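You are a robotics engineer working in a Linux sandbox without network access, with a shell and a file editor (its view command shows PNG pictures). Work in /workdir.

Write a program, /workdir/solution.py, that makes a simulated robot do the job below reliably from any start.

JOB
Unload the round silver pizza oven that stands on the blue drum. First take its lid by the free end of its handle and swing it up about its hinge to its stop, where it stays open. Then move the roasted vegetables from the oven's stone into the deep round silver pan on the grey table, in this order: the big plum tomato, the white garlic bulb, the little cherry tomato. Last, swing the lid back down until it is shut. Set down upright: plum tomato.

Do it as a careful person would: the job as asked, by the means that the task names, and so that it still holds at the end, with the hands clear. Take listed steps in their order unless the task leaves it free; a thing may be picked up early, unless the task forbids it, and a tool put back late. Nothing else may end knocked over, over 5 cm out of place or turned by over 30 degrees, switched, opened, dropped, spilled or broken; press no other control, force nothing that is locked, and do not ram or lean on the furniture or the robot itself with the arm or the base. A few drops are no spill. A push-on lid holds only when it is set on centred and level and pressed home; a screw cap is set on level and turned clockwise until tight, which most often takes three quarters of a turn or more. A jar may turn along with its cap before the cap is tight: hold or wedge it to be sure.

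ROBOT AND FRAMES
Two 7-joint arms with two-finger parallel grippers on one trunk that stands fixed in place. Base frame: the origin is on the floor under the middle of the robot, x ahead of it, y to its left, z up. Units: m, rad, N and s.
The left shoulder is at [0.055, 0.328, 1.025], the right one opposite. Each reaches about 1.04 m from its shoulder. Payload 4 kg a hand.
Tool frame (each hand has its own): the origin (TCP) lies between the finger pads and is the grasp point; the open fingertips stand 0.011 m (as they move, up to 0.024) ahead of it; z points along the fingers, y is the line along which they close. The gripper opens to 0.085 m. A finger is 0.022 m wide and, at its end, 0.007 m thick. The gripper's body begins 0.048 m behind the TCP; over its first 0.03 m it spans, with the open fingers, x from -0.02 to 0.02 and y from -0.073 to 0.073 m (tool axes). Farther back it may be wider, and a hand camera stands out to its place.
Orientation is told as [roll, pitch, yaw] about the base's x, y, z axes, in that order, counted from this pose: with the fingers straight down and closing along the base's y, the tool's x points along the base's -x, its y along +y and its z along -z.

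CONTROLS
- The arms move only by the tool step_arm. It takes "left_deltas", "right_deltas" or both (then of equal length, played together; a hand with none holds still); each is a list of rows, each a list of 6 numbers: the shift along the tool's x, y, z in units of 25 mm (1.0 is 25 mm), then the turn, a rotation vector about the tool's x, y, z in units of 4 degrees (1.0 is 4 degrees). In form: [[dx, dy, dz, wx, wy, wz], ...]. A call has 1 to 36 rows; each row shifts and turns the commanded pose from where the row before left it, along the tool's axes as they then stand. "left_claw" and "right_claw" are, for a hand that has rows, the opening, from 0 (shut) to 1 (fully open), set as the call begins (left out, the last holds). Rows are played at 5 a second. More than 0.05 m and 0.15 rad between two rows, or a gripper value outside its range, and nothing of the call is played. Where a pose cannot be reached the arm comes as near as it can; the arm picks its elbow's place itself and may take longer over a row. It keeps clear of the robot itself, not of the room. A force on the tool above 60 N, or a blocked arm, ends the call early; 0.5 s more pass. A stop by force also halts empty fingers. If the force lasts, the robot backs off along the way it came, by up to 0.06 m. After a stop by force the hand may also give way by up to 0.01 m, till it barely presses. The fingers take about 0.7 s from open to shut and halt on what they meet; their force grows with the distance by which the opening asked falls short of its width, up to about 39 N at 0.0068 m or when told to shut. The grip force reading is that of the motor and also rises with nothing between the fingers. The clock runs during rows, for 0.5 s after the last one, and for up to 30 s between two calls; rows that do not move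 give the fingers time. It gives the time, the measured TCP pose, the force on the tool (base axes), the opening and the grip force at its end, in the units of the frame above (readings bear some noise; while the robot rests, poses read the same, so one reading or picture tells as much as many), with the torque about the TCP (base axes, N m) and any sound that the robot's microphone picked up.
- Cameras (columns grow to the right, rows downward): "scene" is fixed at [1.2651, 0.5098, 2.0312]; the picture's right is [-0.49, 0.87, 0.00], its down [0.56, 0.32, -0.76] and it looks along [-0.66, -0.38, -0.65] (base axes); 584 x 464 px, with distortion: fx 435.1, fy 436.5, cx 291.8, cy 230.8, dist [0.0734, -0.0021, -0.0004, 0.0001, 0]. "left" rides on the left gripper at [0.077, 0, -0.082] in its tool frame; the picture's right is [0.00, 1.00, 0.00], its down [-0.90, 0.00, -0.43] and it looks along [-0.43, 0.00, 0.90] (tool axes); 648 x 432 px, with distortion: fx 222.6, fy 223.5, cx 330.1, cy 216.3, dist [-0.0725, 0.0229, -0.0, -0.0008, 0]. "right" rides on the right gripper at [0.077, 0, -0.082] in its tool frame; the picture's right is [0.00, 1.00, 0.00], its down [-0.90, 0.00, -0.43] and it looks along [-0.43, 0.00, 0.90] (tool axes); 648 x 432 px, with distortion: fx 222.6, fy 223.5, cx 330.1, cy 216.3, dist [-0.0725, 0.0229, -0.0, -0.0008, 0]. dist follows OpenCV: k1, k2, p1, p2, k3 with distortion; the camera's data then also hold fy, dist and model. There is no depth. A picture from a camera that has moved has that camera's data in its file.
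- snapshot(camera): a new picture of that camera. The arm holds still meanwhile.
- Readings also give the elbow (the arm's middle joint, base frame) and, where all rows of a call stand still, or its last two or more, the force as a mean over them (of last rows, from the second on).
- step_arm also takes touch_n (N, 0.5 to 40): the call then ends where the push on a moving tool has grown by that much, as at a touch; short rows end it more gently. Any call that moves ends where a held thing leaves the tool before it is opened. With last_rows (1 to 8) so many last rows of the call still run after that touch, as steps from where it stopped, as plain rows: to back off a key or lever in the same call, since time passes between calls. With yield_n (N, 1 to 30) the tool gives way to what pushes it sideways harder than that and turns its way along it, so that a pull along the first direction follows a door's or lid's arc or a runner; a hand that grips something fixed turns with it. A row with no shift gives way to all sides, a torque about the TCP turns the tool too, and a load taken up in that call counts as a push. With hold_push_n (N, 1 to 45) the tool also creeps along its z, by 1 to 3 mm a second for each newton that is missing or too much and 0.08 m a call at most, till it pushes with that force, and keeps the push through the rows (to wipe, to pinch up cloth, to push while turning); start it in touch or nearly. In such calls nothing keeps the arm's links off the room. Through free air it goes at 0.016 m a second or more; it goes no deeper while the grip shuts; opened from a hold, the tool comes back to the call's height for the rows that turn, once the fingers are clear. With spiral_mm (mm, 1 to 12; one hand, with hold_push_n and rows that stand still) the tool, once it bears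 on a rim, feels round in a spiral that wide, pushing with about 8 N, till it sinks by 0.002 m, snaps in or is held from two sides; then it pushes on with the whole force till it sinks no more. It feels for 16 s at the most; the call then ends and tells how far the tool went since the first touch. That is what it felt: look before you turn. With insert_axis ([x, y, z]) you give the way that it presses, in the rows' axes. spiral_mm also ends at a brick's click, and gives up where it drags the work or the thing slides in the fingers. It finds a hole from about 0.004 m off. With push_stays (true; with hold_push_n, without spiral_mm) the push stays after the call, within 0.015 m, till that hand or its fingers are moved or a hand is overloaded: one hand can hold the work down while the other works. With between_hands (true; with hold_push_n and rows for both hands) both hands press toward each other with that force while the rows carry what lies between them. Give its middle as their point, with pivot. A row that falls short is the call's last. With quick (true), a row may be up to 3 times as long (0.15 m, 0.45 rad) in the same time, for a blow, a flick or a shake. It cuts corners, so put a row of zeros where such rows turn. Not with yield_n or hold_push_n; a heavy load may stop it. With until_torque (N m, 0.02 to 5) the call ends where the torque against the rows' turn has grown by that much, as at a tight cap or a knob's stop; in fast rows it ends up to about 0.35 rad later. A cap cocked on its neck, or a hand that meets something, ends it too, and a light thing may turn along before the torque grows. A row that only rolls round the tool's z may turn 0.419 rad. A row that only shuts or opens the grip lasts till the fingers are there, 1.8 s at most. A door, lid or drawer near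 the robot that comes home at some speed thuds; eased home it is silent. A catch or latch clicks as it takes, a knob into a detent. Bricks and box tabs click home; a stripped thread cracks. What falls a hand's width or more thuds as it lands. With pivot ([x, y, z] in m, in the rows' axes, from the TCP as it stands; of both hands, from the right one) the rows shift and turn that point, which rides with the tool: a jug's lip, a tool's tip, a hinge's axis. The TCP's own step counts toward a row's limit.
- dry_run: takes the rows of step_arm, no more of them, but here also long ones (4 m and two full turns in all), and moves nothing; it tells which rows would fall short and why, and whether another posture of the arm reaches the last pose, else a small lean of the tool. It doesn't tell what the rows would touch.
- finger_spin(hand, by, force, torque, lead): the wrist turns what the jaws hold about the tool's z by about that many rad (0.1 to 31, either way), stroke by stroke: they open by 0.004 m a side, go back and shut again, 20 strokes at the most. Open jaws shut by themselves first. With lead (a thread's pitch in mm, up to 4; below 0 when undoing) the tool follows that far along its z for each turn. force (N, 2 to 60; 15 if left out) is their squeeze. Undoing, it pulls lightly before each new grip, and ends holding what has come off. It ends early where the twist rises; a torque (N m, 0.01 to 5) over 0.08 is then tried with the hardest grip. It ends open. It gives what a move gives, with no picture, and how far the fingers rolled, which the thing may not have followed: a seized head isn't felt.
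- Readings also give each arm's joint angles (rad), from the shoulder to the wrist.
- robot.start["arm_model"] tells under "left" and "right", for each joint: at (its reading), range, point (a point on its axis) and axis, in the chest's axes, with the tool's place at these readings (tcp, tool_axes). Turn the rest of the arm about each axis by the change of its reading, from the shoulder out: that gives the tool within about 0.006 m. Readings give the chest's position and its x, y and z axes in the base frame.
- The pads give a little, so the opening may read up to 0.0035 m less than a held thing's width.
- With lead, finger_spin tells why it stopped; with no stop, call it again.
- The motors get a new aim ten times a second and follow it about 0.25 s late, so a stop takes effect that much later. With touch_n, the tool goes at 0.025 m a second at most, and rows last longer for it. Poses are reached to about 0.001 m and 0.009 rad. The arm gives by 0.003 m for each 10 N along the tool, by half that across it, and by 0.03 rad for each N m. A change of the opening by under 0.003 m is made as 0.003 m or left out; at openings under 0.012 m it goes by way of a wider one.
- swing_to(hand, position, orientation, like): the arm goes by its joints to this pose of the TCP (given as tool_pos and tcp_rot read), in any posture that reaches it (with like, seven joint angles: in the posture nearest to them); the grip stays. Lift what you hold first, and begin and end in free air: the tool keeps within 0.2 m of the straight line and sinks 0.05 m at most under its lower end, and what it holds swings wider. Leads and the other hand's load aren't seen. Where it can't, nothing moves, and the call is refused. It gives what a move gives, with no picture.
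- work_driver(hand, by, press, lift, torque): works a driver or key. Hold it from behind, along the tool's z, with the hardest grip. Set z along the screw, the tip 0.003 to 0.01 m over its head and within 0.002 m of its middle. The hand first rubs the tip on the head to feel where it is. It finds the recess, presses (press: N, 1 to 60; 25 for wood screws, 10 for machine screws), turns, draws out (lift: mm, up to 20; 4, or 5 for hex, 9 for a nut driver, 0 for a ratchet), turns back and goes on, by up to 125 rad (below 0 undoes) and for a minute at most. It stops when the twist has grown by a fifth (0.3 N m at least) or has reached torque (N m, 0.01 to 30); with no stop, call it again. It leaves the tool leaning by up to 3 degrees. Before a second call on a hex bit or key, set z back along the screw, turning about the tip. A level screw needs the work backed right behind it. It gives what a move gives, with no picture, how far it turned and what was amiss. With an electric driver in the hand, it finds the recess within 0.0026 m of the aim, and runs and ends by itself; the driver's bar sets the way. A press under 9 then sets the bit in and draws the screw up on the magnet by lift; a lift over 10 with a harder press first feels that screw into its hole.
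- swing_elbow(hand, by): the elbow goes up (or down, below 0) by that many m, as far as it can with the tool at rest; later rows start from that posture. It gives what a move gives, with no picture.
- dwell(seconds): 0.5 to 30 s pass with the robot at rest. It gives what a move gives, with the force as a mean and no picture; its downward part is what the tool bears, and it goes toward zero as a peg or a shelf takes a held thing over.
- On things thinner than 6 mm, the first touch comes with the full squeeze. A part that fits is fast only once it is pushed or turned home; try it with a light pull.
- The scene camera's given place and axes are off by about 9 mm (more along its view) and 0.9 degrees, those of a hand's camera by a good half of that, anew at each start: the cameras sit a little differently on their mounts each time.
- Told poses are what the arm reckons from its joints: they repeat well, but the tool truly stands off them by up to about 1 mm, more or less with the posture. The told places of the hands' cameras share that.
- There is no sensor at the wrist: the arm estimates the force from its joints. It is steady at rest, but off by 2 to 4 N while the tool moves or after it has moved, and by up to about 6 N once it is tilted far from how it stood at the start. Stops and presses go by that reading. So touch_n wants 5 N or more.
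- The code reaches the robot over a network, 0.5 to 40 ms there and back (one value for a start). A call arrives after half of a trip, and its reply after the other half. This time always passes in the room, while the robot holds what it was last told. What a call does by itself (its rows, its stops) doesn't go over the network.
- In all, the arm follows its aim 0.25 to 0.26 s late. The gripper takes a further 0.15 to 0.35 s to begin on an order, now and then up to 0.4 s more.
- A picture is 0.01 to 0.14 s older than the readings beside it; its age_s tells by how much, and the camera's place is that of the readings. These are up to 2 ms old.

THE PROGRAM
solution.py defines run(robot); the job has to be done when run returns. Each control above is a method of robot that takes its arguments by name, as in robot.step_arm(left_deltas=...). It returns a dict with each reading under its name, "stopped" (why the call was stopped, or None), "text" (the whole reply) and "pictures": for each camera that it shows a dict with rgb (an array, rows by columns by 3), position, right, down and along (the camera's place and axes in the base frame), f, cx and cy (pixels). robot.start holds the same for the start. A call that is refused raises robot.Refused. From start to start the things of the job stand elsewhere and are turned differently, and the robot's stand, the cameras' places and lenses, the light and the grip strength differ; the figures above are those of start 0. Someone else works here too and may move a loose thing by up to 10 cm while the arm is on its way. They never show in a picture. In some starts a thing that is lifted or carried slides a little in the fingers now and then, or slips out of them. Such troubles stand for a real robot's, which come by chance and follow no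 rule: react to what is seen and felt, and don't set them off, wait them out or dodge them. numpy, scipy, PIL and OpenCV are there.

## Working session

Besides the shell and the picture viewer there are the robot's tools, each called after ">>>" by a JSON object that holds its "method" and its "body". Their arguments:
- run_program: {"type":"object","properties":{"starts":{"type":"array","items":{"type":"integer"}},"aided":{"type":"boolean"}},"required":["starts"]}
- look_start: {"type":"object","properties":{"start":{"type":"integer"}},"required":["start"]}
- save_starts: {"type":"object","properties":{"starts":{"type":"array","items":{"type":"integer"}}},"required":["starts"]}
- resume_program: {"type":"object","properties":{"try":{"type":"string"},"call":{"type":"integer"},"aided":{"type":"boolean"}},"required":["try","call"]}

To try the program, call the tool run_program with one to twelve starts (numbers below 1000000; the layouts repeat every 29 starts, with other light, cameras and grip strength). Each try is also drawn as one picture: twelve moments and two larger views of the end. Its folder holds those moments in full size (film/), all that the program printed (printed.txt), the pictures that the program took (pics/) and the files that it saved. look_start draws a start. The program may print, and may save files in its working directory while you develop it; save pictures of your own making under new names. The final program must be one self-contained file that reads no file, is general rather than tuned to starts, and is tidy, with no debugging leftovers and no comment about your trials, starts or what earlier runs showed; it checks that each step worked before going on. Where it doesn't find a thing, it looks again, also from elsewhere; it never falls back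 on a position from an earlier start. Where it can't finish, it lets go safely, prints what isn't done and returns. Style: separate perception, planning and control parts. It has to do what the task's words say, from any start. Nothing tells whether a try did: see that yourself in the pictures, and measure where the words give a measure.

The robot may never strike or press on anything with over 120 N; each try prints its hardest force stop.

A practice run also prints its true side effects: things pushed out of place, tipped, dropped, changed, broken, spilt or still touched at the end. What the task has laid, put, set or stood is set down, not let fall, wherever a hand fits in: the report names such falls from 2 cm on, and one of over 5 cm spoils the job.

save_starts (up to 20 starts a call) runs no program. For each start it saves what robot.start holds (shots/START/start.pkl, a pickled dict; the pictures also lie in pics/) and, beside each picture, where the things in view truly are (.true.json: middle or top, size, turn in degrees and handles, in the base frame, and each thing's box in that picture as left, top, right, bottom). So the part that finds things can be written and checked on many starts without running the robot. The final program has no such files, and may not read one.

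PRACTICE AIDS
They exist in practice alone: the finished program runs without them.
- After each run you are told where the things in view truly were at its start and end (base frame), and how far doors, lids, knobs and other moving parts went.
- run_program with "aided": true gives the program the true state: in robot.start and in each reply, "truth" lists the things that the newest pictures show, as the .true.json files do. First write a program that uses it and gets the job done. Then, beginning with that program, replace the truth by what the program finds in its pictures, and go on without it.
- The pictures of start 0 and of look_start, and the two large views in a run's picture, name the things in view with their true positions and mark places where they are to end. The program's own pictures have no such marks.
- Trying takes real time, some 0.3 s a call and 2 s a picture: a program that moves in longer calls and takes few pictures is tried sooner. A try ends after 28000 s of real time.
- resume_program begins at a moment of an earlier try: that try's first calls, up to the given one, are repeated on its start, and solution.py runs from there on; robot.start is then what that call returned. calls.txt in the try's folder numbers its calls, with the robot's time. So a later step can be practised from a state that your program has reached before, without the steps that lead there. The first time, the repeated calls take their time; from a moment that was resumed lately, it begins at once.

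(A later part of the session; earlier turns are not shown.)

```bash
cd /workdir; cat dev/p3_plan.py
```

```text
# ======================================================================================
# Planning
# ======================================================================================

# Spheres that cover the hand (x, y, z and radius in the tool frame) and one open finger.
HAND_SPHERES = np.array([
    [0, 0, -0.260, 0.055], [0, 0, -0.210, 0.044], [0, 0, -0.160, 0.044], [0, 0, -0.110, 0.046],
    [0.082, 0, -0.098, 0.028], [0.066, 0.025, -0.152, 0.030], [0.066, -0.025, -0.152, 0.030],
    [-0.04, 0, -0.100, 0.030], [0, 0.044, -0.066, 0.028], [0, -0.044, -0.066, 0.028]])
FINGER_SPHERES = np.array([[0, 0.055, -0.028, 0.018], [0, 0.047, -0.001, 0.012]])
LINK_RADII = np.array([0.058, 0.048, 0.058, 0.068, 0.058, 0.05, 0.042, 0.046, 0.056])
RADII = np.concatenate([LINK_RADII, HAND_SPHERES[:, 3], FINGER_SPHERES[:, 3], FINGER_SPHERES[:, 3]])
AMPLE = np.repeat([0.05, 0.03, 0.012], [len(LINK_RADII), len(HAND_SPHERES), 2 * len(FINGER_SPHERES)])
GROUND_GIVE = np.where(AMPLE < 0.02, 0.01, 0.0)      # the fingers are meant to come near the ground
ON_HAND = slice(len(LINK_RADII), None)
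WRIST_BACK, WRIST_REACH = 0.31, 0.733
LID_SECTION = np.array([[0.258, 1.08], [0.245, 1.19], [0.20, 1.212], [0.0, 1.212]])

HANDLE_GRIP = HANDLE_END + 0.028 * unit(HANDLE_ROOT - HANDLE_END)
HANDLE_GAP = 0.066          # opening with which the fingers come to the handle
STAND_OFF = 0.085           # length of the straight last part of an approach
CARRY_RISE = 0.07           # how far over the stone a vegetable is carried
TIP_CLEARANCE = 0.004       # fingertips over the ground when they close on a vegetable
LEAST_EASE = 0.2
PAD_HALF_WIDTH = 0.011
DELIVERY_RANGES = ((-2.0, 2.0), (-0.12, 0.12), (-0.12, 0.12))
RULED_OUT = 20.0
FULL_TURN = (-3.3, 3.3)
TRAVEL_COST = 0.04 * np.array([1.0, 1.0, 0.7, 0.7, 0.5, 0.5, 0.3])


def rotation_between(start, end):
    """Rotation vectors, in the base's axes, that turn one set of axes into the other."""
    turned = end @ np.swapaxes(start, -1, -2)
    sine = 0.5 * (turned[..., [2, 0, 1], [1, 2, 0]] - turned[..., [1, 2, 0], [2, 0, 1]])
    cosine = 0.5 * (np.trace(turned, axis1=-2, axis2=-1) - 1)
    return unit(sine) * np.arctan2(np.linalg.norm(sine, axis=-1), cosine)[..., None]


def glide(start, end, step, angle):
    """The poses after `start` on the straight way to `end`; a pose is (position, axes)."""
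    shift, spin = end[0] - start[0], rotation_between(start[1], end[1])
    angles = np.linalg.norm(spin, axis=-1)
    count = int(max(np.linalg.norm(shift, axis=-1).max() / step, angles.max() / angle)) + 1
    return [(start[0] + share * shift, turn(spin, share * angles) @ start[1])
            for share in np.arange(1, count + 1) / count]


def backed(pose, distance):
    """The pose drawn back along the fingers."""
    return pose[0] - distance * pose[1][..., 2], pose[1]


def strain(ease):
    """The cost of moving with so little ease."""
    return 2 * (1 - np.sqrt(np.maximum(ease, LEAST_EASE))) + 4 * np.maximum(LEAST_EASE - ease, 0.0)


def tip_length(gap):
    """How far the fingertips stand ahead of the tool's origin."""
    return 0.011 + 0.013 * np.sqrt(max(1 - gap / FULL_GAP, 0.0))


def hand_centres(position, axes, gap):
    finger = FINGER_SPHERES[:, :3] + [0.0, (gap - FULL_GAP) / 2, tip_length(gap) - tip_length(FULL_GAP)]
    local = np.concatenate([HAND_SPHERES[:, :3], finger, finger * [1, -1, 1]])
    return position[..., None, :] + local @ np.swapaxes(axes, -1, -2)


class Arm:
    """The kinematics of one arm; every method takes a stack of postures."""

    def __init__(self, start, side):
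        model = start["arm_model"][side]
        chest, chest_axes = np.array(start["chest position"]), np.array(start["chest axes"])
        self.side = side
        self.known_joints = np.array(model["at"])
        self.low, self.high = np.array(model["range"]).T
        self.pivots = chest + np.array(model["point"]) @ chest_axes
        self.spindles = unit(np.array(model["axis"]) @ chest_axes)
        self.tool = chest + np.array(model["tcp"]) @ chest_axes
        self.tool_axes = Rotation.from_matrix((np.array(model["tool_axes"]) @ chest_axes).T).as_matrix()
        self.shoulder = self.pivots[1]
        self.crosses = np.array([np.cross(np.eye(3), spindle) for spindle in self.spindles])

    def forward(self, joints):
        """The tool's position and axes, and each joint's pivot and axis."""
        change = (joints - self.known_joints)[..., None, None]
        turns = np.eye(3) + np.sin(change) * self.crosses + (1 - np.cos(change)) * (self.crosses @ self.crosses)
        axes, shift, pivots, spindles = np.eye(3)[None], np.zeros((len(joints), 3)), [], []
        for index, (pivot, spindle) in enumerate(zip(self.pivots, self.spindles)):
            pivots.append(axes @ pivot + shift)
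            axes = axes @ turns[:, index]
            spindles.append(axes @ spindle)
            shift = pivots[-1] - axes @ pivot
        return axes @ self.tool + shift, axes @ self.tool_axes, np.stack(pivots, 1), np.stack(spindles, 1)

    def solve(self, joints, pose, rounds, slack=0.0):
        """Go towards a pose with the least joint motion, as the robot does.

        Returns the joints, the remaining miss and how far they are from a singular posture.
        """
        for _ in range(rounds + 1):
            reached = joints
            position, axes, pivots, spindles = self.forward(joints)
            moves = np.concatenate([np.cross(spindles, position[:, None] - pivots), 0.3 * spindles], axis=2)
            miss = np.concatenate([pose[0] - position, 0.3 * rotation_between(axes, pose[1])], axis=1)
            gram = np.swapaxes(moves, 1, 2) @ moves
            step = (moves @ np.linalg.solve(gram + 2e-5 * np.eye(6), miss[..., None]))[..., 0]
            step /= np.maximum(2 * np.abs(step).max(axis=1, keepdims=True), 1.0)
            joints = np.clip(joints + step, self.low + slack, self.high - slack)
        return reached, np.linalg.norm(miss, axis=1), np.sqrt(np.abs(np.linalg.eigvalsh(gram)[:, 0]))

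    def slack(self, joints):
        return np.minimum(joints - self.low, self.high - joints).min(axis=-1)

    def centres(self, joints, gap):
        """The centres of the spheres that cover the arm and its hand."""
        position, axes, pivots, _ = self.forward(joints)
        upper = np.linspace(pivots[:, 1], pivots[:, 3], 5, axis=1)[:, 1:]
        fore = np.linspace(pivots[:, 3], pivots[:, 5], 6, axis=1)[:, 1:]
        return np.concatenate([upper, fore, hand_centres(position, axes, gap)], axis=1)


def outside(*excesses):
    """Signed distance to a shape, from how far a point exceeds it in each direction."""
    return np.sqrt(sum(np.maximum(e, 0) ** 2 for e in excesses)) + np.minimum(reduce(np.maximum, excesses), 0)


def box_distance(points, low, high):
    return outside(*(np.maximum(low[i] - points[..., i], points[..., i] - high[i]) for i in range(3)))


def segment_distance(points, start, end):
    way = end - start
    share = np.clip(np.sum((points - start) * way, axis=-1) / np.sum(way * way, axis=-1), 0.0, 1.0)
    return np.linalg.norm(points - start - share[..., None] * way, axis=-1)


@dataclass
class World:
    """What is known of the things; `doubt` is how far the oven may be off its place."""
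    oven: Oven
    doubt: float = 0.0
    lid_angle: float = 0.0
    pan: np.ndarray = None
    vegetables: dict = field(default_factory=dict)

    def room_axes(self):
        return turn(UP, self.oven.place[2] + ROOM_TURN)

    def in_room(self, points):
        return (points - self.oven.centre) @ self.room_axes()

    def table_middle(self):
        return self.oven.centre + self.room_axes() @ PAN_ZONE.mean(axis=0) * [1, 1, 0] + PAN_RIM_HEIGHT * UP

    def distance(self, points, give=0.0):
        """How far the points are from everything but the robot, with the ground `give` lower."""
        room, height = self.in_room(points + np.multiply.outer(give, UP)), points[..., 2]
        distances = [box_distance(room, *box) for box in ROOM_BOXES]
        distances += [outside(flat_distance(room, post) - post[2], height - post[3]) for post in ROOM_POSTS]
        out = flat_distance(points, self.oven.centre)
        distances += [outside(out - FLANGE_OUTER - 0.01, height + give - STONE_HEIGHT),
                      outside(FLANGE_INNER - out, out - FLANGE_OUTER, height - FLANGE_HEIGHT)]
        shut = (self.oven.swung(points, -self.lid_angle) - self.oven.centre) @ self.oven.axes
        section = np.stack([np.hypot(shut[..., 0], shut[..., 1]), shut[..., 2]], axis=-1)
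        distances += [segment_distance(section, a, b) - 0.011 for a, b in zip(LID_SECTION, LID_SECTION[1:])]
        distances.append(segment_distance(shut, 1.8 * HANDLE_ROOT - 0.8 * HANDLE_END, HANDLE_END) - HANDLE_RADIUS)
        if self.pan is None:
            distances.append(box_distance(room, *PAN_ZONE))
        else:
            out = flat_distance(points, self.pan)
            distances += [outside(out - PAN_RADIUS, height + give - PAN_FLOOR),
                          outside(np.abs(out - PAN_RADIUS) - 0.008, height - PAN_RIM_HEIGHT)]
        distances += [np.linalg.norm(points - thing.centre, axis=-1) - thing.kind.radius - 0.006
                      for thing in self.vegetables.values()]
        return reduce(np.minimum, distances) - self.doubt

    def without(self, kind):
        return replace(self, vegetables={k: thing for k, thing in self.vegetables.items() if k is not kind})

    def in_sight(self, eyes, target):
        """Whether nothing stands between each eye and the target."""
        sure = replace(self, doubt=0.0, pan=self.table_middle(), vegetables={})
        return sure.distance(np.linspace(eyes, target, 16)[:-3]).min(axis=0) > 0.0


@dataclass
class Stage:
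    """One key pose of a motion, for each of its alternatives, with the opening and the world there."""
    pose: tuple
    gap: float
    world: World

    def only(self, index):
        return replace(self, pose=(self.pose[0][index], self.pose[1][index]))


@dataclass
class Plan:
    """A motion of one arm: the posture to begin in and its stages."""
    side: str
    joints: np.ndarray
    stages: list
    cost: float
    ease: float

    @property
    def poses(self):
        return [stage.pose for stage in self.stages]


def grip_offset(kind, axes):
    """Where in the tool frame to have a vegetable's middle: deep on the pads, the tips off the ground."""
    sine, cosine = np.abs(axes[:, 2, 0]), np.maximum(-axes[:, 2, 2], 0.05)
    spare = kind.waist - TIP_CLEARANCE
    from_side = np.minimum(spare / (sine + cosine) + 0.004 * (1 - sine) ** 4, PAD_HALF_WIDTH)
    from_tip = np.minimum((spare - from_side * sine) / cosine, 0.017)
    return np.stack([(from_side - PAD_HALF_WIDTH) * np.sign(axes[:, 2, 0]), np.zeros(len(axes)),
                     tip_length(2 * kind.radius) - from_tip], axis=-1)


def delivery(world, thing, carried, offset, choices):
    """The stages over the pan, on its floor and drawn back, and their costs.

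    `offset` is the vegetable's middle in the tool frame; choices are a turn about the vertical
    and a place relative to the pan's middle. A leaning vegetable is righted on the way.
    """
    kind = thing.kind
    spot = level(world.pan, PAN_FLOOR + kind.waist) + level(choices[:, 1:], 0.0)
    axes = turn(UP, choices[:, 0]) @ thing.righting() @ carried[1]
    down = (spot - (axes @ offset[..., None])[..., 0], axes)
    over = (level(down[0], 0.0) + carried[0] * UP, axes)
    lowest = (down[0][:, 2] + axes[:, 2, 2] * tip_length(2 * kind.radius)
              - np.abs(axes[:, 2, :2]) @ [PAD_HALF_WIDTH, kind.opening / 2 + 0.007])
    off_middle = flat_distance(spot, world.pan)
    costs = (0.1 * np.abs(choices[:, 0]) + 2 * off_middle + 100 * np.maximum(off_middle - 0.1, 0.0)
             + 100 * np.maximum(ROOM_BOXES[0, 0, 0] + 0.05 - world.in_room(spot)[:, 0], 0.0)
             + 1000 * np.maximum(PAN_FLOOR + 0.002 - lowest, 0.0))
    for other in world.vegetables.values():
        apart = flat_distance(spot, other.centre) - kind.radius - other.kind.radius
        costs += 30 * np.maximum(0.045 - apart, 0.0) + RULED_OUT * (apart < 0.015)
    return [Stage(pose, kind.opening, world) for pose in (over, down, backed(down, STAND_OFF))], costs


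class Planner:
    """Finds motions for one arm. `idle` holds the sphere centres of the other arm, if it counts."""

    def __init__(self, arm, joints, idle, random):
        self.arm, self.joints, self.idle, self.random = arm, joints, idle, random

    # ---- judging postures ----

    def clearances(self, centres, world):
        """The free space round each sphere; the last ones are those of the hand."""
        distances = [world.distance(centres, GROUND_GIVE[-centres.shape[-2]:])]
        distances += [box_distance(centres, *box) for box in TRUNK_BOXES]
        distances.append(segment_distance(centres, self.arm.pivots[0] * [1, -1, 1], self.arm.shoulder * [1, -1, 1])
                         - 0.07)
        if self.idle is not None:
            squares = np.sum(centres ** 2, -1)[..., None] - 2 * centres @ self.idle.T + np.sum(self.idle ** 2, -1)
            distances.append((np.sqrt(np.abs(squares)) - RADII[:len(self.idle)]).min(axis=-1) - 0.01)
        return reduce(np.minimum, distances) - RADII[-centres.shape[-2]:]

    def arm_clearances(self, joints, gap, world):
        centres = self.arm.centres(joints, gap)
        clear = self.clearances(centres, world)
        for start, end in ((level(self.arm.pivots[0], 0.8), self.arm.shoulder), (self.arm.shoulder, centres[:, 2:3])):
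            own = segment_distance(centres[:, ON_HAND], start, end) - RADII[ON_HAND] - 0.06
            clear[:, ON_HAND] = np.minimum(clear[:, ON_HAND], own)
        return clear

    def ease(self, joints, miss, agility, stage):
        """From 0 to 1: how far postures are from collisions, joint limits and singularities."""
        room = (self.arm_clearances(joints, stage.gap, stage.world) / AMPLE).min(axis=1)
        ease = reduce(np.minimum, [room, (self.arm.slack(joints) - 0.11) / 0.25, (agility - 0.008) / 0.05, 1.0])
        return np.minimum(ease, np.maximum(1.5 - miss / 0.001, -1 - 20 * miss))

    # ---- searching among motions of the tool ----

    def hand_ease(self, stages):
        """The ease of each alternative as far as the hand's poses alone tell it."""
        ease = 1.0
        for stage in stages:
            wrist = np.linalg.norm(backed(stage.pose, WRIST_BACK)[0] - self.arm.shoulder, axis=1)
            room = self.clearances(hand_centres(*stage.pose, stage.gap), stage.world) / AMPLE[ON_HAND]
            ease = reduce(np.minimum, [ease, room.min(axis=1), (WRIST_REACH - wrist) / 0.03])
        return ease

    def follow(self, stages, joints):
        """The least ease along each alternative, when the arm begins it in these postures."""
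        ease = np.ones(len(joints))
        for before, stage in zip(stages, stages[1:]):
            swinging = stage.world.lid_angle != before.world.lid_angle
            for pose in [stage.pose] if swinging else glide(before.pose, stage.pose, 0.055, 0.2):
                joints, miss, agility = self.arm.solve(joints, pose, 2)
                ease = np.minimum(ease, self.ease(joints, miss, agility, stage))
        return ease

    def search(self, build, low, high, from_here=False, posture_cost=None):
        """Good plans among the alternatives, the best first.

        build(choices) gives the stages and the costs for rows of choices between `low` and `high`.
        With `from_here` the first stage is where the tool stands; else any posture may begin.
        """
        low, high = np.array(low, float), np.array(high, float)

        def varied(choices, spread, times):
            changes = self.random.normal(0.0, spread, (times,) + choices.shape) * (high - low)
            changes[0] = 0.0
            return np.clip(choices + changes, low, high).reshape(-1, len(low))

        choices = self.random.uniform(low, high, (600 if from_here else 2500, len(low)))
        for spread, times in ((0.1, 10), (0.04, 6), (0.0, 1))[2 * from_here:]:
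            stages, costs = build(choices)
            costs = costs + strain(self.hand_ease(stages[from_here:])) + 0.7 * self.random.random(len(costs))
            choices = varied(choices[np.argsort(costs)[:120]], spread, times)
        joints = np.tile(self.joints, (len(choices), 1))
        if not from_here:
            joints = np.concatenate([joints, joints + self.random.normal(0.0, 0.6, joints.shape),
                                     self.random.uniform(self.arm.low, self.arm.high, (5 * len(joints), 7))])
            choices = np.tile(choices, (7, 1))
        for rounds, spread in ((25, 0.04), (6, 0.015), (6, None)):
            stages, costs = build(choices)
            ease = 1.0
            if not from_here:
                joints, miss, agility = self.arm.solve(joints, stages[0].pose, rounds, 0.2)
                ease = self.ease(joints, miss, agility, stages[0])
            ease = np.minimum(ease, self.follow(stages, joints))
            costs = costs + strain(ease) + np.abs(joints - self.joints) @ TRAVEL_COST
            costs = costs + (posture_cost(joints) if posture_cost else 0.0)
            best = np.argsort(costs)[:30]
            if spread is not None:
                choices = varied(choices[best], spread, 8)
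                nudges = self.random.normal(0.0, 0.0 if from_here else 5 * spread, (len(choices), 7))
                nudges[:len(best)] = 0.0
                joints = np.tile(joints[best], (8, 1)) + nudges
        return [Plan(self.arm.side, joints[i], [stage.only(i) for stage in stages], costs[i], ease[i])
                for i in best if ease[i] > LEAST_EASE and costs[i] < RULED_OUT]

    # ---- the motions of the job ----

    def look(self, world, target, distances, rises, facing=None):
        """Poses from which the hand's camera sees the target, at best from the side `facing`."""
        wary = replace(world, doubt=world.doubt + 0.02)

        def build(choices):
            distance, rise, around, roll = choices.T
            outward = heading(around) * np.cos(rise)[:, None] + np.outer(np.sin(rise), UP)
            eyes = target + outward * distance[:, None]
            axes = turn(outward, roll) @ frame(-outward, -UP) @ turn([1, 0, 0], -0.15) @ CAMERA_AXES.T
            costs = 2 * RULED_OUT * ~world.in_sight(eyes, target)
            return ([Stage((eyes - axes @ CAMERA_PLACE, axes), FULL_GAP, wary)],
                    costs + (0.0 if facing is None else 1 - heading(around) @ facing))

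        return self.search(build, *zip(distances, rises, FULL_TURN, FULL_TURN))

    def rest(self, world):
        """Poses near the shoulder, away from the oven, the lid's sweep and the pan."""
        wary = replace(world, doubt=world.doubt + 0.04)
        outward = np.array([1.0, np.sign(self.arm.shoulder[1]), 1.0])

        def crowding(centres):
            return 3.0 * np.maximum(0.5 - self.aloofness(centres, world), 0.0)

        def build(choices):
            pose = (self.arm.shoulder + choices[:, :3] * outward,
                    frame(level(choices[:, 3:5], -1.0), heading(choices[:, 5])))
            return ([Stage(pose, FULL_GAP, replace(wary, lid_angle=angle)) for angle in np.linspace(0, LID_STOP, 4)],
                    crowding(hand_centres(*pose, FULL_GAP)))

        return self.search(build, *zip((-0.2, 0.3), (-0.1, 0.35), (0.1, 0.45), (-0.5, 0.5), (-0.5, 0.5), FULL_TURN),
                           posture_cost=lambda joints: crowding(self.arm.centres(joints, FULL_GAP)))

    def aloofness(self, centres, world):
        """How far spheres keep from the space in which the other arm may have to work."""
        other = self.arm.shoulder * [1, -1, 1]
        places = [world.oven.centre, world.oven.point(HANDLE_END), world.table_middle()]
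        return reduce(np.minimum, [segment_distance(level(centres, 0.0), level(other, 0.0), level(place, 0.0))
                                   for place in places]).min(axis=-1)

    def back_off(self, world, pose, gap, length=0.07):
        """The straight move that best leads the arm out of a tight place, or None."""
        ways = unit(np.concatenate([[UP, -pose[1][:, 2]], self.random.normal(size=(80, 3))]))
        joints = np.tile(self.joints, (len(ways), 1))
        start = self.arm_clearances(joints[:1], gap, world)
        worst = np.zeros(len(ways))
        for distance in np.linspace(0.0, length, 5)[1:]:
            joints, miss, _ = self.arm.solve(joints, (pose[0] + distance * ways, pose[1]), 3, 0.1)
            clear = self.arm_clearances(joints, gap, world)
            worst = np.minimum(worst, (clear - np.minimum(start, 0.02)).min(axis=1) - miss)
        gain = np.minimum(clear.min(axis=1), 0.07) - start.min() + 10 * worst + 0.01 * ways[:, 2]
        return (pose[0] + length * ways[np.argmax(gain)], pose[1]) if gain.max() > 0 else None

    def swing_lid(self, world, end):
        """Approach the handle, swing the lid to the angle `end` and draw back.

        The fingers close across the handle, at best with one of them under it. The handle may
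        turn between the pads where the arm can't follow it otherwise.
        """
        oven = world.oven
        along = oven.axes @ unit(HANDLE_END - HANDLE_ROOT)
        angles = np.linspace(world.lid_angle, end, int(abs(end - world.lid_angle) / np.radians(6.0)) + 2)

        def build(choices):
            roll, roll_slip, first_pitch, last_pitch = choices.T
            stages, costs = [], 0.5 * (np.abs(roll_slip) + np.abs(last_pitch - first_pitch))
            for angle, share in zip(angles, np.linspace(0.0, 1.0, len(angles))):
                closing = turn(along, roll + share * roll_slip) @ oven.hinge_axis
                fingers = turn(closing, first_pitch + share * (last_pitch - first_pitch)) @ -along
                pose = (np.tile(oven.lid_point(HANDLE_GRIP, angle), (len(choices), 1)),
                        turn(oven.hinge_axis, angle) @ frame(fingers, closing))
                stages.append(Stage(pose, HANDLE_GAP, replace(world, lid_angle=angle, pan=None, vegetables={})))
                costs = costs + 0.5 * (1 - np.abs(closing[:, 2])) / len(angles)
            return [replace(stages[0], pose=backed(stages[0].pose, STAND_OFF)), *stages,
                    replace(stages[-1], pose=backed(stages[-1].pose, STAND_OFF))], costs

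        return self.search(build, *zip(FULL_TURN, (-1.1, 1.1), (-1.6, 1.6), (-1.6, 1.6)))

    def transfer(self, world, thing):
        """Hover over a vegetable, take it, lift it, carry it over the pan, set it down, draw back."""
        kind, world = thing.kind, world.without(thing.kind)
        ground = thing.centre[2] - kind.waist

        def build(choices):
            tilt, around, side = choices[:, :3].T
            fingers = heading(around) * np.sin(tilt)[:, None] - np.outer(np.cos(tilt), UP)
            axes = frame(fingers, heading(around + np.pi / 2 * np.where(side > 0, 1, -1)))
            offset = grip_offset(kind, axes)
            grip = (thing.centre - (axes @ offset[..., None])[..., 0], axes)
            lifted = (grip[0] + (CARRY_RISE + max(PAN_RIM_HEIGHT - ground, 0.0)) * UP, axes)
            stages, costs = delivery(world, thing, lifted, offset, choices[:, 3:])
            return ([Stage(pose, kind.opening, world) for pose in (backed(grip, STAND_OFF), grip, lifted)] + stages,
                    costs + 0.5 * tilt ** 2)

        return self.search(build, *zip((0.0, 1.35), FULL_TURN, (-1.0, 1.0), *DELIVERY_RANGES))

    def set_down(self, world, thing, pose):
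        """From the tool's pose now: carry the held vegetable over the pan, set it down, draw back."""
        world = world.without(thing.kind)

        def build(choices):
            here = (np.tile(pose[0], (len(choices), 1)), np.tile(pose[1], (len(choices), 1, 1)))
            stages, costs = delivery(world, thing, here, (thing.centre - pose[0]) @ pose[1], choices)
            return ([Stage(here, 2 * thing.kind.radius, world)] + stages,
                    costs + 2 * flat_distance(here[0], stages[0].pose[0]))

        return self.search(build, *zip(*DELIVERY_RANGES), from_here=True)

    # ---- motions of the joints ----

    def route(self, world, goal, gap, berth):
        """Postures that lead to the goal by straight moves of the joints, or None.

        The arm keeps `berth` off everything, or less near an end that is tighter than that.
        """
        ends = np.array([self.joints, goal])
        at_ends = self.arm_clearances(ends, gap, world)
        at_ends = np.minimum(at_ends, np.maximum(at_ends.min(axis=1, keepdims=True), 0.016)) - 0.004

        def free(a, b):
            joints = np.linspace(a, b, int(np.abs(a - b).max() / 0.04) + 2)
            needed = (at_ends + berth * np.abs(joints[:, None] - ends).max(axis=2, keepdims=True)).min(axis=1)
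            return np.all(self.arm_clearances(joints, gap, world) > np.minimum(needed, berth))

        if free(*ends):
            return list(ends)
        trees = [[[end]] for end in ends]
        for attempt in range(1000):
            grown, other = trees[attempt % 2], trees[1 - attempt % 2]
            aim = np.clip(ends[0] + self.random.random() * (ends[1] - ends[0])
                          + self.random.normal(0.0, self.random.choice([0.5, 1.0, 2.0]), 7),
                          self.arm.low + 0.2, self.arm.high - 0.2)
            branch = min(grown, key=lambda way: np.linalg.norm(way[-1] - aim))
            bud = branch[-1] + unit(aim - branch[-1]) * min(self.random.uniform(0.2, 1.0),
                                                            np.linalg.norm(aim - branch[-1]))
            if not free(branch[-1], bud):
                continue
            grown.append(branch + [bud])
            facing = min(other, key=lambda way: np.linalg.norm(way[-1] - bud))
            if free(facing[-1], bud):
                return shortened((grown[-1] + facing[::-1])[::1 if attempt % 2 == 0 else -1], free)
        return None

    def hop(self, goal, longest=0.9):
        """The next posture towards the goal, so near that the tool's way there is nearly straight."""
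        way = goal - self.joints
        for count in range(int(np.abs(way).max() / longest) + 1, 30):
            tool = self.arm.forward(np.linspace(self.joints, self.joints + way / count, 9))[0]
            if (tool[:, 2].min() > min(tool[0, 2], tool[-1, 2]) - 0.025
                    and np.linalg.norm(tool - np.linspace(tool[0], tool[-1], 9), axis=1).max() < 0.1):
                break
        return self.joints + way / count


def shortened(way, free):
    """The way without the postures that can be left out."""
    kept, index = [way[0]], 0
    while index < len(way) - 1:
        index = next(i for i in range(len(way) - 1, index, -1) if i == index + 1 or free(way[index], way[i]))
        kept.append(way[index])
    return kept
```

```bash
cd /workdir; cat dev/p4_ctrl.py; cat dev/aid.py dev/aid_truth.py dev/tt.py
```

```text
# ======================================================================================
# Control
# ======================================================================================

SIDES = ("left", "right")
TOOL_DOWN = np.diag([-1.0, 1.0, -1.0])
ROW_SHIFT, ROW_TURN, MOST_ROWS = 0.025, np.radians(4.0), 36
LID_TOLERANCE = np.radians(1.5)


class Trouble(Exception):
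    """A step did not work out."""


def other_side(side):
    return SIDES[side == SIDES[0]]


class Rig:
    """The robot's controls and readings, in terms of poses."""

    def __init__(self, robot):
        self.robot = robot
        self.reading = dict(robot.start)
        self.arms = {side: Arm(robot.start, side) for side in SIDES}
        self.aims = {side: self.pose(side) for side in SIDES}
        self.mounts = {side: np.zeros(6) for side in SIDES}

    def pose(self, side):
        return (np.array(self.reading[f"{side}_tool_pos"]),
                Rotation.from_euler("xyz", self.reading[f"{side}_tcp_rot"]).as_matrix() @ TOOL_DOWN)

    def joints(self, side):
        return np.array(self.reading[f"{side}_joint angles"])

    def gap(self, side):
        return self.reading[f"{side}_finger_gap"]

    def force(self, side):
        return np.array(self.reading[f"{side}_contact_force"])

    def call(self, control, **arguments):
        """Run a control; returns why it was stopped, if it was."""
        try:
            self.reading.update(getattr(self.robot, control)(**arguments))
        except self.robot.Refused as refusal:
            raise Trouble(f"the robot refused {control}: {refusal}") from refusal
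        return self.reading["stopped"]

    def raw_view(self, camera):
        self.call("snapshot", camera=camera)
        return View(self.reading["pictures"][camera], self.gap(camera) if camera in SIDES else None)

    def view(self, camera):
        view = self.raw_view(camera)
        return view.on_hand(self.mounts[camera]) if camera in SIDES else view

    def play(self, side, poses, step=0.03, angle=0.09, loaded=False, **options):
        """Move the tool straight through the poses; returns why it was stopped, if it was.

        A `loaded` tool stands off its commanded pose, so the rows then start from that one.
        """
        here, rows = self.aims[side] if loaded else self.pose(side), []
        for goal in poses:
            for pose in glide(here, goal, step, angle):
                rows.append([*((pose[0] - here[0]) @ here[1] / ROW_SHIFT).tolist(),
                             *(rotation_between(here[1], pose[1]) @ here[1] / ROW_TURN).tolist()])
                here = pose
        self.aims[side] = here
        for first in range(0, len(rows), MOST_ROWS):
            stopped = self.call("step_arm", **{f"{side}_deltas": rows[first:first + MOST_ROWS]}, **options)
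            if stopped:
                self.aims[side] = self.pose(side)
                return stopped
        return None

    def move(self, side, poses, **options):
        """Move through free air and make sure of having arrived."""
        stopped = self.play(side, poses, **options)
        miss = np.linalg.norm(self.pose(side)[0] - poses[-1][0])
        if stopped or miss > 0.012:
            raise Trouble(f"the {side} hand stayed {miss:.3f} m short of its goal ({stopped or 'out of reach'})")

    def set_gap(self, side, gap):
        """Open or shut the fingers and give them time; returns the opening they came to."""
        self.call("step_arm", **{f"{side}_deltas": [[0.0] * 6] * 3,
                                 f"{side}_claw": float(np.clip(gap / FULL_GAP, 0.0, 1.0))})
        for _ in range(4):
            before = self.gap(side)
            if abs(before - gap) < 0.002:
                break
            self.call("dwell", seconds=0.5)
            if abs(self.gap(side) - before) < 0.0005:
                break
        return self.gap(side)

    def swing(self, side, joints):
        position, axes, _, _ = self.arms[side].forward(joints[None])
        stopped = self.call("swing_to", hand=side, position=position[0].tolist(), like=joints.tolist(),
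                            orientation=Rotation.from_matrix(axes[0] @ TOOL_DOWN).as_euler("xyz").tolist())
        if stopped:
            raise Trouble(f"the {side} arm was stopped on its way ({stopped})")


class Job:
    """The steps of the job, each with its checks and its further attempts."""

    def __init__(self, robot):
        self.rig = Rig(robot)
        self.random = np.random.default_rng(0)
        self.world = None
        self.resting = set()
        self.oven_views = []
        self.unsettled = set()

    # ---- getting the arms about ----

    def planner(self, side, alone=False):
        rig, other = self.rig, other_side(side)
        idle = None if alone else rig.arms[other].centres(rig.joints(other)[None], rig.gap(other))[0]
        return Planner(rig.arms[side], rig.joints(side), idle, self.random)

    def make_room(self, side):
        """Draw the hand out of a tight place by short straight moves."""
        for _ in range(3):
            planner, gap = self.planner(side), self.rig.gap(side)
            if planner.arm_clearances(planner.joints[None], gap, self.world)[0, ON_HAND].min() > 0.012:
                return
            pose = planner.back_off(self.world, self.rig.pose(side), gap)
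            if pose is None:
                return
            self.rig.play(side, [pose], step=0.015)

    def travel(self, plan):
        """Bring the arm to where the plan begins; returns whether it can go on from there."""
        side = plan.side
        self.resting.discard(side)
        self.make_room(side)
        for _ in range(3):
            planner = self.planner(side)
            way = (planner.route(self.world, plan.joints, FULL_GAP, 0.04)
                   or planner.route(self.world, plan.joints, FULL_GAP, 0.02))
            if way is None:
                return False
            if all(self.swing_towards(side, joints) for joints in way[1:]):
                break
        planner = self.planner(side)
        return (np.linalg.norm(self.rig.pose(side)[0] - plan.poses[0][0]) < 0.012
                and planner.follow(plan.stages, planner.joints[None])[0] > 0.7 * LEAST_EASE)

    def swing_towards(self, side, goal):
        """Go to a posture in hops; returns whether the arm kept to them."""
        while True:
            hop = self.planner(side).hop(goal)
            self.rig.swing(side, hop)
            if np.abs(self.rig.joints(side) - hop).max() > 0.12:
                return False
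            if np.allclose(hop, goal):
                return True

    def rest(self, side):
        if side in self.resting:
            return
        for _ in range(3):
            if any(self.travel(plan) for plan in self.planner(side).rest(self.world)[:2]):
                self.resting.add(side)
                return
        raise Trouble(f"the {side} arm finds no way to a resting place")

    def begin(self, design, purpose, sole=True):
        """Choose the better arm for a motion and bring it to the motion's start; returns the plan.

        design(planner) gives the plans. For a `sole` motion the other arm goes to rest first.
        """
        for _ in range(4):
            plans = []
            for side in SIDES:
                in_the_way = other_side(side) not in self.resting
                plans += [replace(plan, cost=plan.cost + 0.5 * in_the_way)
                          for plan in design(self.planner(side, alone=sole and in_the_way))]
            plans.sort(key=lambda plan: plan.cost)
            if plans and sole and other_side(plans[0].side) not in self.resting:
                side = plans[0].side
                self.rest(other_side(side))
                plans = design(self.planner(side))
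            for plan in plans[:2]:
                if self.travel(plan):
                    self.rig.set_gap(plan.side, plan.stages[0].gap)
                    return plan
        raise Trouble(f"no arm finds a way {purpose}")

    def look_at(self, target, distances, rises, facing=None):
        """A hand camera's view of the target; `facing` is the side to see it from at best."""
        plan = self.begin(lambda planner: planner.look(self.world, target, distances, rises, facing),
                          "to have a look", sole=False)
        return self.rig.view(plan.side)

    # ---- finding things ----

    def calibrate_cameras(self):
        for side in SIDES:
            mount, fit = calibrate_mount([View(self.rig.reading["pictures"][side])])
            self.rig.mounts[side] = mount

    def locate_oven(self):
        guesses = spot_oven(View(self.rig.reading["pictures"]["scene"]))
        for _, guess in guesses[:3]:
            self.world = World(guess, doubt=0.045)
            self.oven_views = []
            for angle in (0.0, 0.8, -0.8):
                facing = turn(UP, angle) @ guess.front
                self.oven_views.append(self.look_at(guess.point([0.27, -0.08, 1.1]), (0.35, 0.5), (0.5, 1.2), facing))
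                oven = find_shut_oven(self.oven_views, guess)
                if oven is not None:
                    self.world = World(oven)
                    return
        raise Trouble("the oven is not to be seen")

    def locate_pan(self):
        for attempt in range(4):
            facing = heading(2.0 * attempt) if attempt else None
            view = self.look_at(self.world.table_middle(), (0.35, 0.55), (0.7, 1.5), facing)
            self.world.pan = find_pan(view, self.world.table_middle(), 0.3)
            if self.world.pan is not None:
                return
        raise Trouble("the pan is not to be seen")

    def survey(self, view):
        """Bring the places of the pan and the vegetables up to date with a view."""
        world = self.world
        if world.pan is not None:
            pan = find_pan(view, world.pan, 0.13)
            world.pan = world.pan if pan is None else pan
        seen = find_vegetables(view, world)
        world.vegetables.update(seen)
        return seen

    def locate(self, kind):
        """Look for a vegetable where it was last, then on the stone, in the pan and round about."""
        world = self.world
        stone = world.oven.point([0.0, 0.0, STONE_HEIGHT])
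        last = [world.vegetables.pop(kind).centre] if kind in world.vegetables else []
        for attempt, target in enumerate(last + [stone, world.pan, stone, world.pan]):
            facing = heading(2.0 * attempt) if attempt > 2 else None
            if kind in self.survey(self.look_at(target, (0.28, 0.42), (0.7, 1.5), facing)):
                return
        raise Trouble(f"the {kind.name} is not to be seen")

    # ---- the lid ----

    def swing_lid(self, end):
        """Bring the lid to one end of its way."""
        for _ in range(4):
            try:
                side = self.work_handle(end)
            except Trouble as trouble:
                print(f"Trying the lid again: {trouble}")
                self.let_go()
                self.world.lid_angle = self.lid_angle_seen()
                continue
            angle = find_lid_angle([self.rig.view(side)], self.world.oven)
            self.world.lid_angle = self.lid_angle_seen() if angle is None else angle
            if abs(self.world.lid_angle - end) < LID_TOLERANCE:
                self.world.lid_angle = end
                return
        raise Trouble("the lid does not go to its end")

    def lid_angle_seen(self):
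        views = [self.rig.view(camera) for camera in SIDES]
        angle = find_lid_angle(views, self.world.oven)
        if angle is None:
            raise Trouble("the lid is not to be seen")
        return angle

    def work_handle(self, end):
        """Take the handle, swing the lid, let go and draw back; returns the hand that did it."""
        rig, planned = self.rig, self.world.oven
        plan = self.begin(lambda planner: planner.swing_lid(self.world, end), "to swing the lid")
        side = plan.side
        oven = refine_oven(self.oven_views, rig.view(side), planned, self.world.lid_angle)
        if oven is None:
            raise Trouble("the handle is not where it was expected")
        self.world.oven = oven
        poses = [(oven.point((position - planned.centre) @ planned.axes), oven.axes @ planned.axes.T @ axes)
                 for position, axes in plan.poses]
        rig.move(side, poses[:1])
        rig.move(side, poses[1:2], step=0.005, touch_n=15)
        if abs(rig.set_gap(side, 0.0) - 2 * HANDLE_RADIUS) > 0.005:
            raise Trouble("the fingers missed the handle")
        self.follow_arc(side, poses[1:-1], end)
        rig.set_gap(side, HANDLE_GAP)
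        rig.move(side, [backed(rig.pose(side), STAND_OFF)], step=0.02)
        return side

    def follow_arc(self, side, poses, end):
        """Lead the held handle along its arc, giving way sideways, and ease it up to the end."""
        rig, oven = self.rig, self.world.oven
        sense = 1.0 if end > 0 else -1.0
        give = np.zeros(3)

        def advance(pose, step):
            nonlocal give
            stopped = rig.play(side, [(pose[0] + give, pose[1])], step=step, angle=0.06, loaded=True)
            if rig.gap(side) < 2 * HANDLE_RADIUS - 0.006:
                raise Trouble("the handle slipped out of the fingers")
            position, force = rig.pose(side)[0], rig.force(side)
            self.world.lid_angle = float(np.clip(oven.lid_angle(position, HANDLE_GRIP), 0.0, LID_STOP))
            onward = sense * unit(np.cross(oven.hinge_axis, position - oven.hinge))
            sideways = force - onward * (force @ onward)
            give = give + 0.00012 * unit(sideways) * max(np.linalg.norm(sideways) - 5.0, 0.0)
            return stopped, -force @ onward

        def short_of_end(distance):
            angle = -sense * distance / np.linalg.norm((HANDLE_GRIP - HINGE)[::2])
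            return oven.swung(poses[-1][0], angle), turn(oven.hinge_axis, angle) @ poses[-1][1]

        push = 0.0
        for pose in poses[1:-1] + [short_of_end(0.015)]:
            stopped, push = advance(pose, 0.017)
            if stopped and advance(pose, 0.006)[0]:
                raise Trouble("the lid does not move on")
        running = max(push, 0.0)
        for distance in np.arange(0.012, -0.0301, -0.003):
            before = rig.pose(side)[0]
            stopped, push = advance(short_of_end(distance), 0.002)
            halted = np.linalg.norm(rig.pose(side)[0] - before) < 0.0015 and push > running + 8.0
            if stopped or push > 48.0 or (halted and abs(self.world.lid_angle - end) < LID_TOLERANCE / 2):
                break
        rig.play(side, [rig.pose(side)], step=0.004, loaded=True)

    # ---- the vegetables ----

    def in_pan(self, thing):
        return (flat_distance(thing.centre, self.world.pan) < PAN_RADIUS - thing.kind.radius
                and thing.centre[2] < PAN_RIM_HEIGHT + thing.kind.radius)

    def settled(self, kind):
        thing = self.world.vegetables.get(kind)
        return (thing is not None and kind not in self.unsettled and self.in_pan(thing)
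                and not (kind.upright and thing.lean() > np.radians(20.0)))

    def deliver(self, kind):
        """Bring one vegetable into the pan, from wherever it lies or comes to lie."""
        if kind not in self.world.vegetables:
            self.locate(kind)
        for _ in range(8):
            if self.settled(kind):
                return
            try:
                self.set_down(self.pick_up(kind), kind)
            except Trouble as trouble:
                print(f"Trying the {kind.name} again: {trouble}")
                self.let_go()
                self.locate(kind)
        if not self.settled(kind):
            raise Trouble(f"the {kind.name} does not get into the pan")

    def pick_up(self, kind):
        """Take the vegetable and lift it; returns the plan that this began."""
        rig, world = self.rig, self.world
        for _ in range(4):
            planned = world.vegetables[kind]
            plan = self.begin(lambda planner: planner.transfer(world, planned), f"to the {kind.name}")
            if kind not in self.survey(rig.view(plan.side)):
                raise Trouble("it is not where it was")
            shift = world.vegetables[kind].centre - planned.centre
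            if np.linalg.norm(shift) < 0.012:
                break
        else:
            raise Trouble("it does not stay in one place")
        side = plan.side
        hover, grip, lifted = ((position + shift, axes) for position, axes in plan.poses[:3])
        rig.move(side, [hover, backed(grip, 0.045)], step=0.02)
        rig.move(side, [grip], step=0.005, touch_n=8)
        self.unsettled.add(kind)
        rig.set_gap(side, 0.0)
        self.check_hold(side, kind)
        rig.move(side, [lifted], step=0.015)
        self.check_hold(side, kind)
        return plan

    def check_hold(self, side, kind):
        if self.rig.gap(side) < 1.4 * kind.radius:
            raise Trouble("it is not between the fingers")

    def set_down(self, plan, kind):
        rig, world, side = self.rig, self.world, plan.side
        rig.view(side)
        rig.move(side, plan.poses[3:4], step=0.03, angle=0.08)
        for _ in range(3):
            self.check_hold(side, kind)
            view = rig.view(side)
            self.survey(view)
            held = find_held(view, kind, rig.pose(side))
            plans = self.planner(side).set_down(world, held, rig.pose(side))
            if not plans:
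                raise Trouble("there is no way down into the pan")
            _, over, down, _ = plans[0].poses
            break
        rig.move(side, [over, (down[0] + 0.02 * UP, down[1])], step=0.025)
        self.check_hold(side, kind)
        rig.view(side)
        rig.play(side, [(down[0] - 0.003 * UP, down[1])], step=0.002, touch_n=5)
        self.check_hold(side, kind)
        rig.set_gap(side, kind.opening)
        self.unsettled.discard(kind)
        rig.move(side, [backed(rig.pose(side), STAND_OFF)], step=0.015)
        world.vegetables.pop(kind)
        if kind not in self.survey(rig.view(side)):
            self.locate(kind)

    def let_go(self):
        for side in SIDES:
            if self.rig.gap(side) < 0.058:
                self.rig.set_gap(side, FULL_GAP)
                self.rig.play(side, [backed(self.rig.pose(side), 0.06)], step=0.015)

    def run(self):
        self.calibrate_cameras()
        self.locate_oven()
        self.swing_lid(LID_STOP)
        self.locate_pan()
        for kind in VEGETABLES:
            self.deliver(kind)
        self.swing_lid(0.0)
        for side in SIDES:
            self.rest(side)


def run(robot):
    Job(robot).run()

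# ---------------- development only: truth in place of perception, and logging ----------------
import pickle as _pk, time as _tm
np.set_printoptions(precision=3, suppress=True, linewidth=200)
_T = {}; _LOG = []; _N = [0]
_call = Rig.call
def _logged(self, control, **a):
    r = _call(self, control, **a); R = self.reading; _N[0] += 1
    _T.update({t['name']: t for t in R.get('truth') or []})
    if control == 'snapshot':
        cam = a['camera']
        d = {k: v for k, v in R.items() if k not in ('pictures', 'arm_model')}
        d['picture'] = {k: v for k, v in R['pictures'][cam].items() if k != 'rgb'}; d['camera'] = cam; d['mount'] = self.mounts.get(cam)
        import sys; f = sys._getframe(); names = []
        while f: names.append(f.f_code.co_name); f = f.f_back
        d['stack'] = names; d['n'] = _N[0]; _LOG.append(d); _pk.dump(_LOG, open('views.pkl', 'wb'))
        print(_N[0], 'snap', cam, names[3:6])
    else:
        h = a.get('hand') or next((k.split('_')[0] for k in a if k.endswith('_deltas')), None)
        if control == 'swing_to': print(_N[0], 'swing', h, 'dev', round(float(np.abs(self.joints(h) - a['like']).max()), 3), 't', R['time'], r or '')
        elif h: print(_N[0], control, h, len(a[h + '_deltas']), a.get(h + '_claw', ''), 'p', self.pose(h)[0], 'lag', (self.aims[h][0] - self.pose(h)[0]) * 1000, 'F', self.force(h), 'gap', self.gap(h), R[h + '_grasp_force'], 't', R['time'], r or '', R.get('sound', R.get('sounds', '')))
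    return r
Rig.call = _logged
_begin = Job.begin
def _b(self, design, purpose, sole=True):
    t = _tm.process_time(); p = _begin(self, design, purpose, sole); print('PLAN', purpose, p.side, round(p.cost, 2), round(p.ease, 2), 'z', p.poses[0][1][:, 2], f'{_tm.process_time() - t:.1f}s'); return p
Job.begin = _b
_init = Job.__init__
def _i(self, robot):
    _init(self, robot); _T.update({t['name']: t for t in robot.start.get('truth') or []})
Job.__init__ = _i
def _true_oven():
    l = _T['pizza oven lid']; yaw = np.arctan2(l['axis'][1], l['axis'][0]) + np.pi / 2
    yaw = np.radians(127) + np.round((yaw - np.radians(127)) / (np.pi / 4)) * np.pi / 4
    c = np.array(l['pivot']) + 0.269 * heading(yaw); return Oven(c[0], c[1], yaw)
def _veg(kind):
    t = _T[kind.name]; c = np.array(t['centre'])
    if kind is GARLIC: c[2] -= 0.0255 - kind.waist
    return Vegetable(kind, c)
def find_shut_oven(views, guess): return _true_oven()
def refine_oven(views, view, oven, angle): return _true_oven()
def find_lid_angle(views, oven): return np.radians(_T['pizza oven lid']['now'])
def find_pan(view, guess, reach): return level(_T['deep pizza pan']['centre'], PAN_RIM_HEIGHT)
def find_vegetables(view, world):
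    now = [t['name'] for t in _LOG[-1]['truth']]
    print('   seen', [(k.name, _T[k.name]['centre']) for k in VEGETABLES if k.name in now], _T.get('deep pizza pan', {}).get('centre'))
    return {k: _veg(k) for k in VEGETABLES if k.name in now}
def find_held(view, kind, pose): return _veg(kind)
import pickle,glob,json,time,sys,numpy as np
from sol import *
np.set_printoptions(precision=3,suppress=True,linewidth=200)
def starts(): return sorted(int(p.split('/')[-1]) for p in glob.glob('/workdir/shots/*'))
def st(s): return pickle.load(open(f'/workdir/shots/{s}/start.pkl','rb'))
def truth(s):
    T={}
    for c in ('left','right','scene'):
        T.update({x['name']:x for x in json.load(open(f'/workdir/shots/{s}/pics/000_{c}.true.json'))['things']})
    return T
def oven_of(l):
    yaw=np.arctan2(l['axis'][1],l['axis'][0])+np.pi/2; yaw=np.radians(127)+np.round((yaw-np.radians(127))/(np.pi/4))*np.pi/4
    c=np.array(l['pivot'])+0.269*heading(yaw); return Oven(c[0],c[1],yaw)
def true_oven(s): return oven_of(truth(s)['pizza oven lid'])
def wrap(a): return (a+np.pi)%(2*np.pi)-np.pi
def pic(base):
    from PIL import Image
    d=json.load(open(base+'.json')); d['rgb']=np.array(Image.open(base+'.png').convert('RGB')); return d
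def draw(v,curves,k=1.0,box=None,text=''):
    from PIL import Image,ImageDraw
    rgb=v.rgb.copy(); rgb[v.hidden>0]=rgb[v.hidden>0]*np.array([1,.6,1])+np.array([0,0,0])
    box=box or (0,0,*v.size); x0,y0,x1,y1=[int(b) for b in box]
    im=Image.fromarray(rgb).crop((x0,y0,x1,y1)).resize((int((x1-x0)*k),int((y1-y0)*k)),Image.BICUBIC); d=ImageDraw.Draw(im)
    for P,col in curves:
        P=np.asarray(P).reshape(-1,3); P=P[v.depth(P)>.02]
        for u,w in (v.project(P)-[x0,y0]+.5)*k: d.rectangle([u-.7,w-.7,u+.7,w+.7],fill=col)
    d.text((3,3),text,fill='yellow'); return im
from cam import sheet
```

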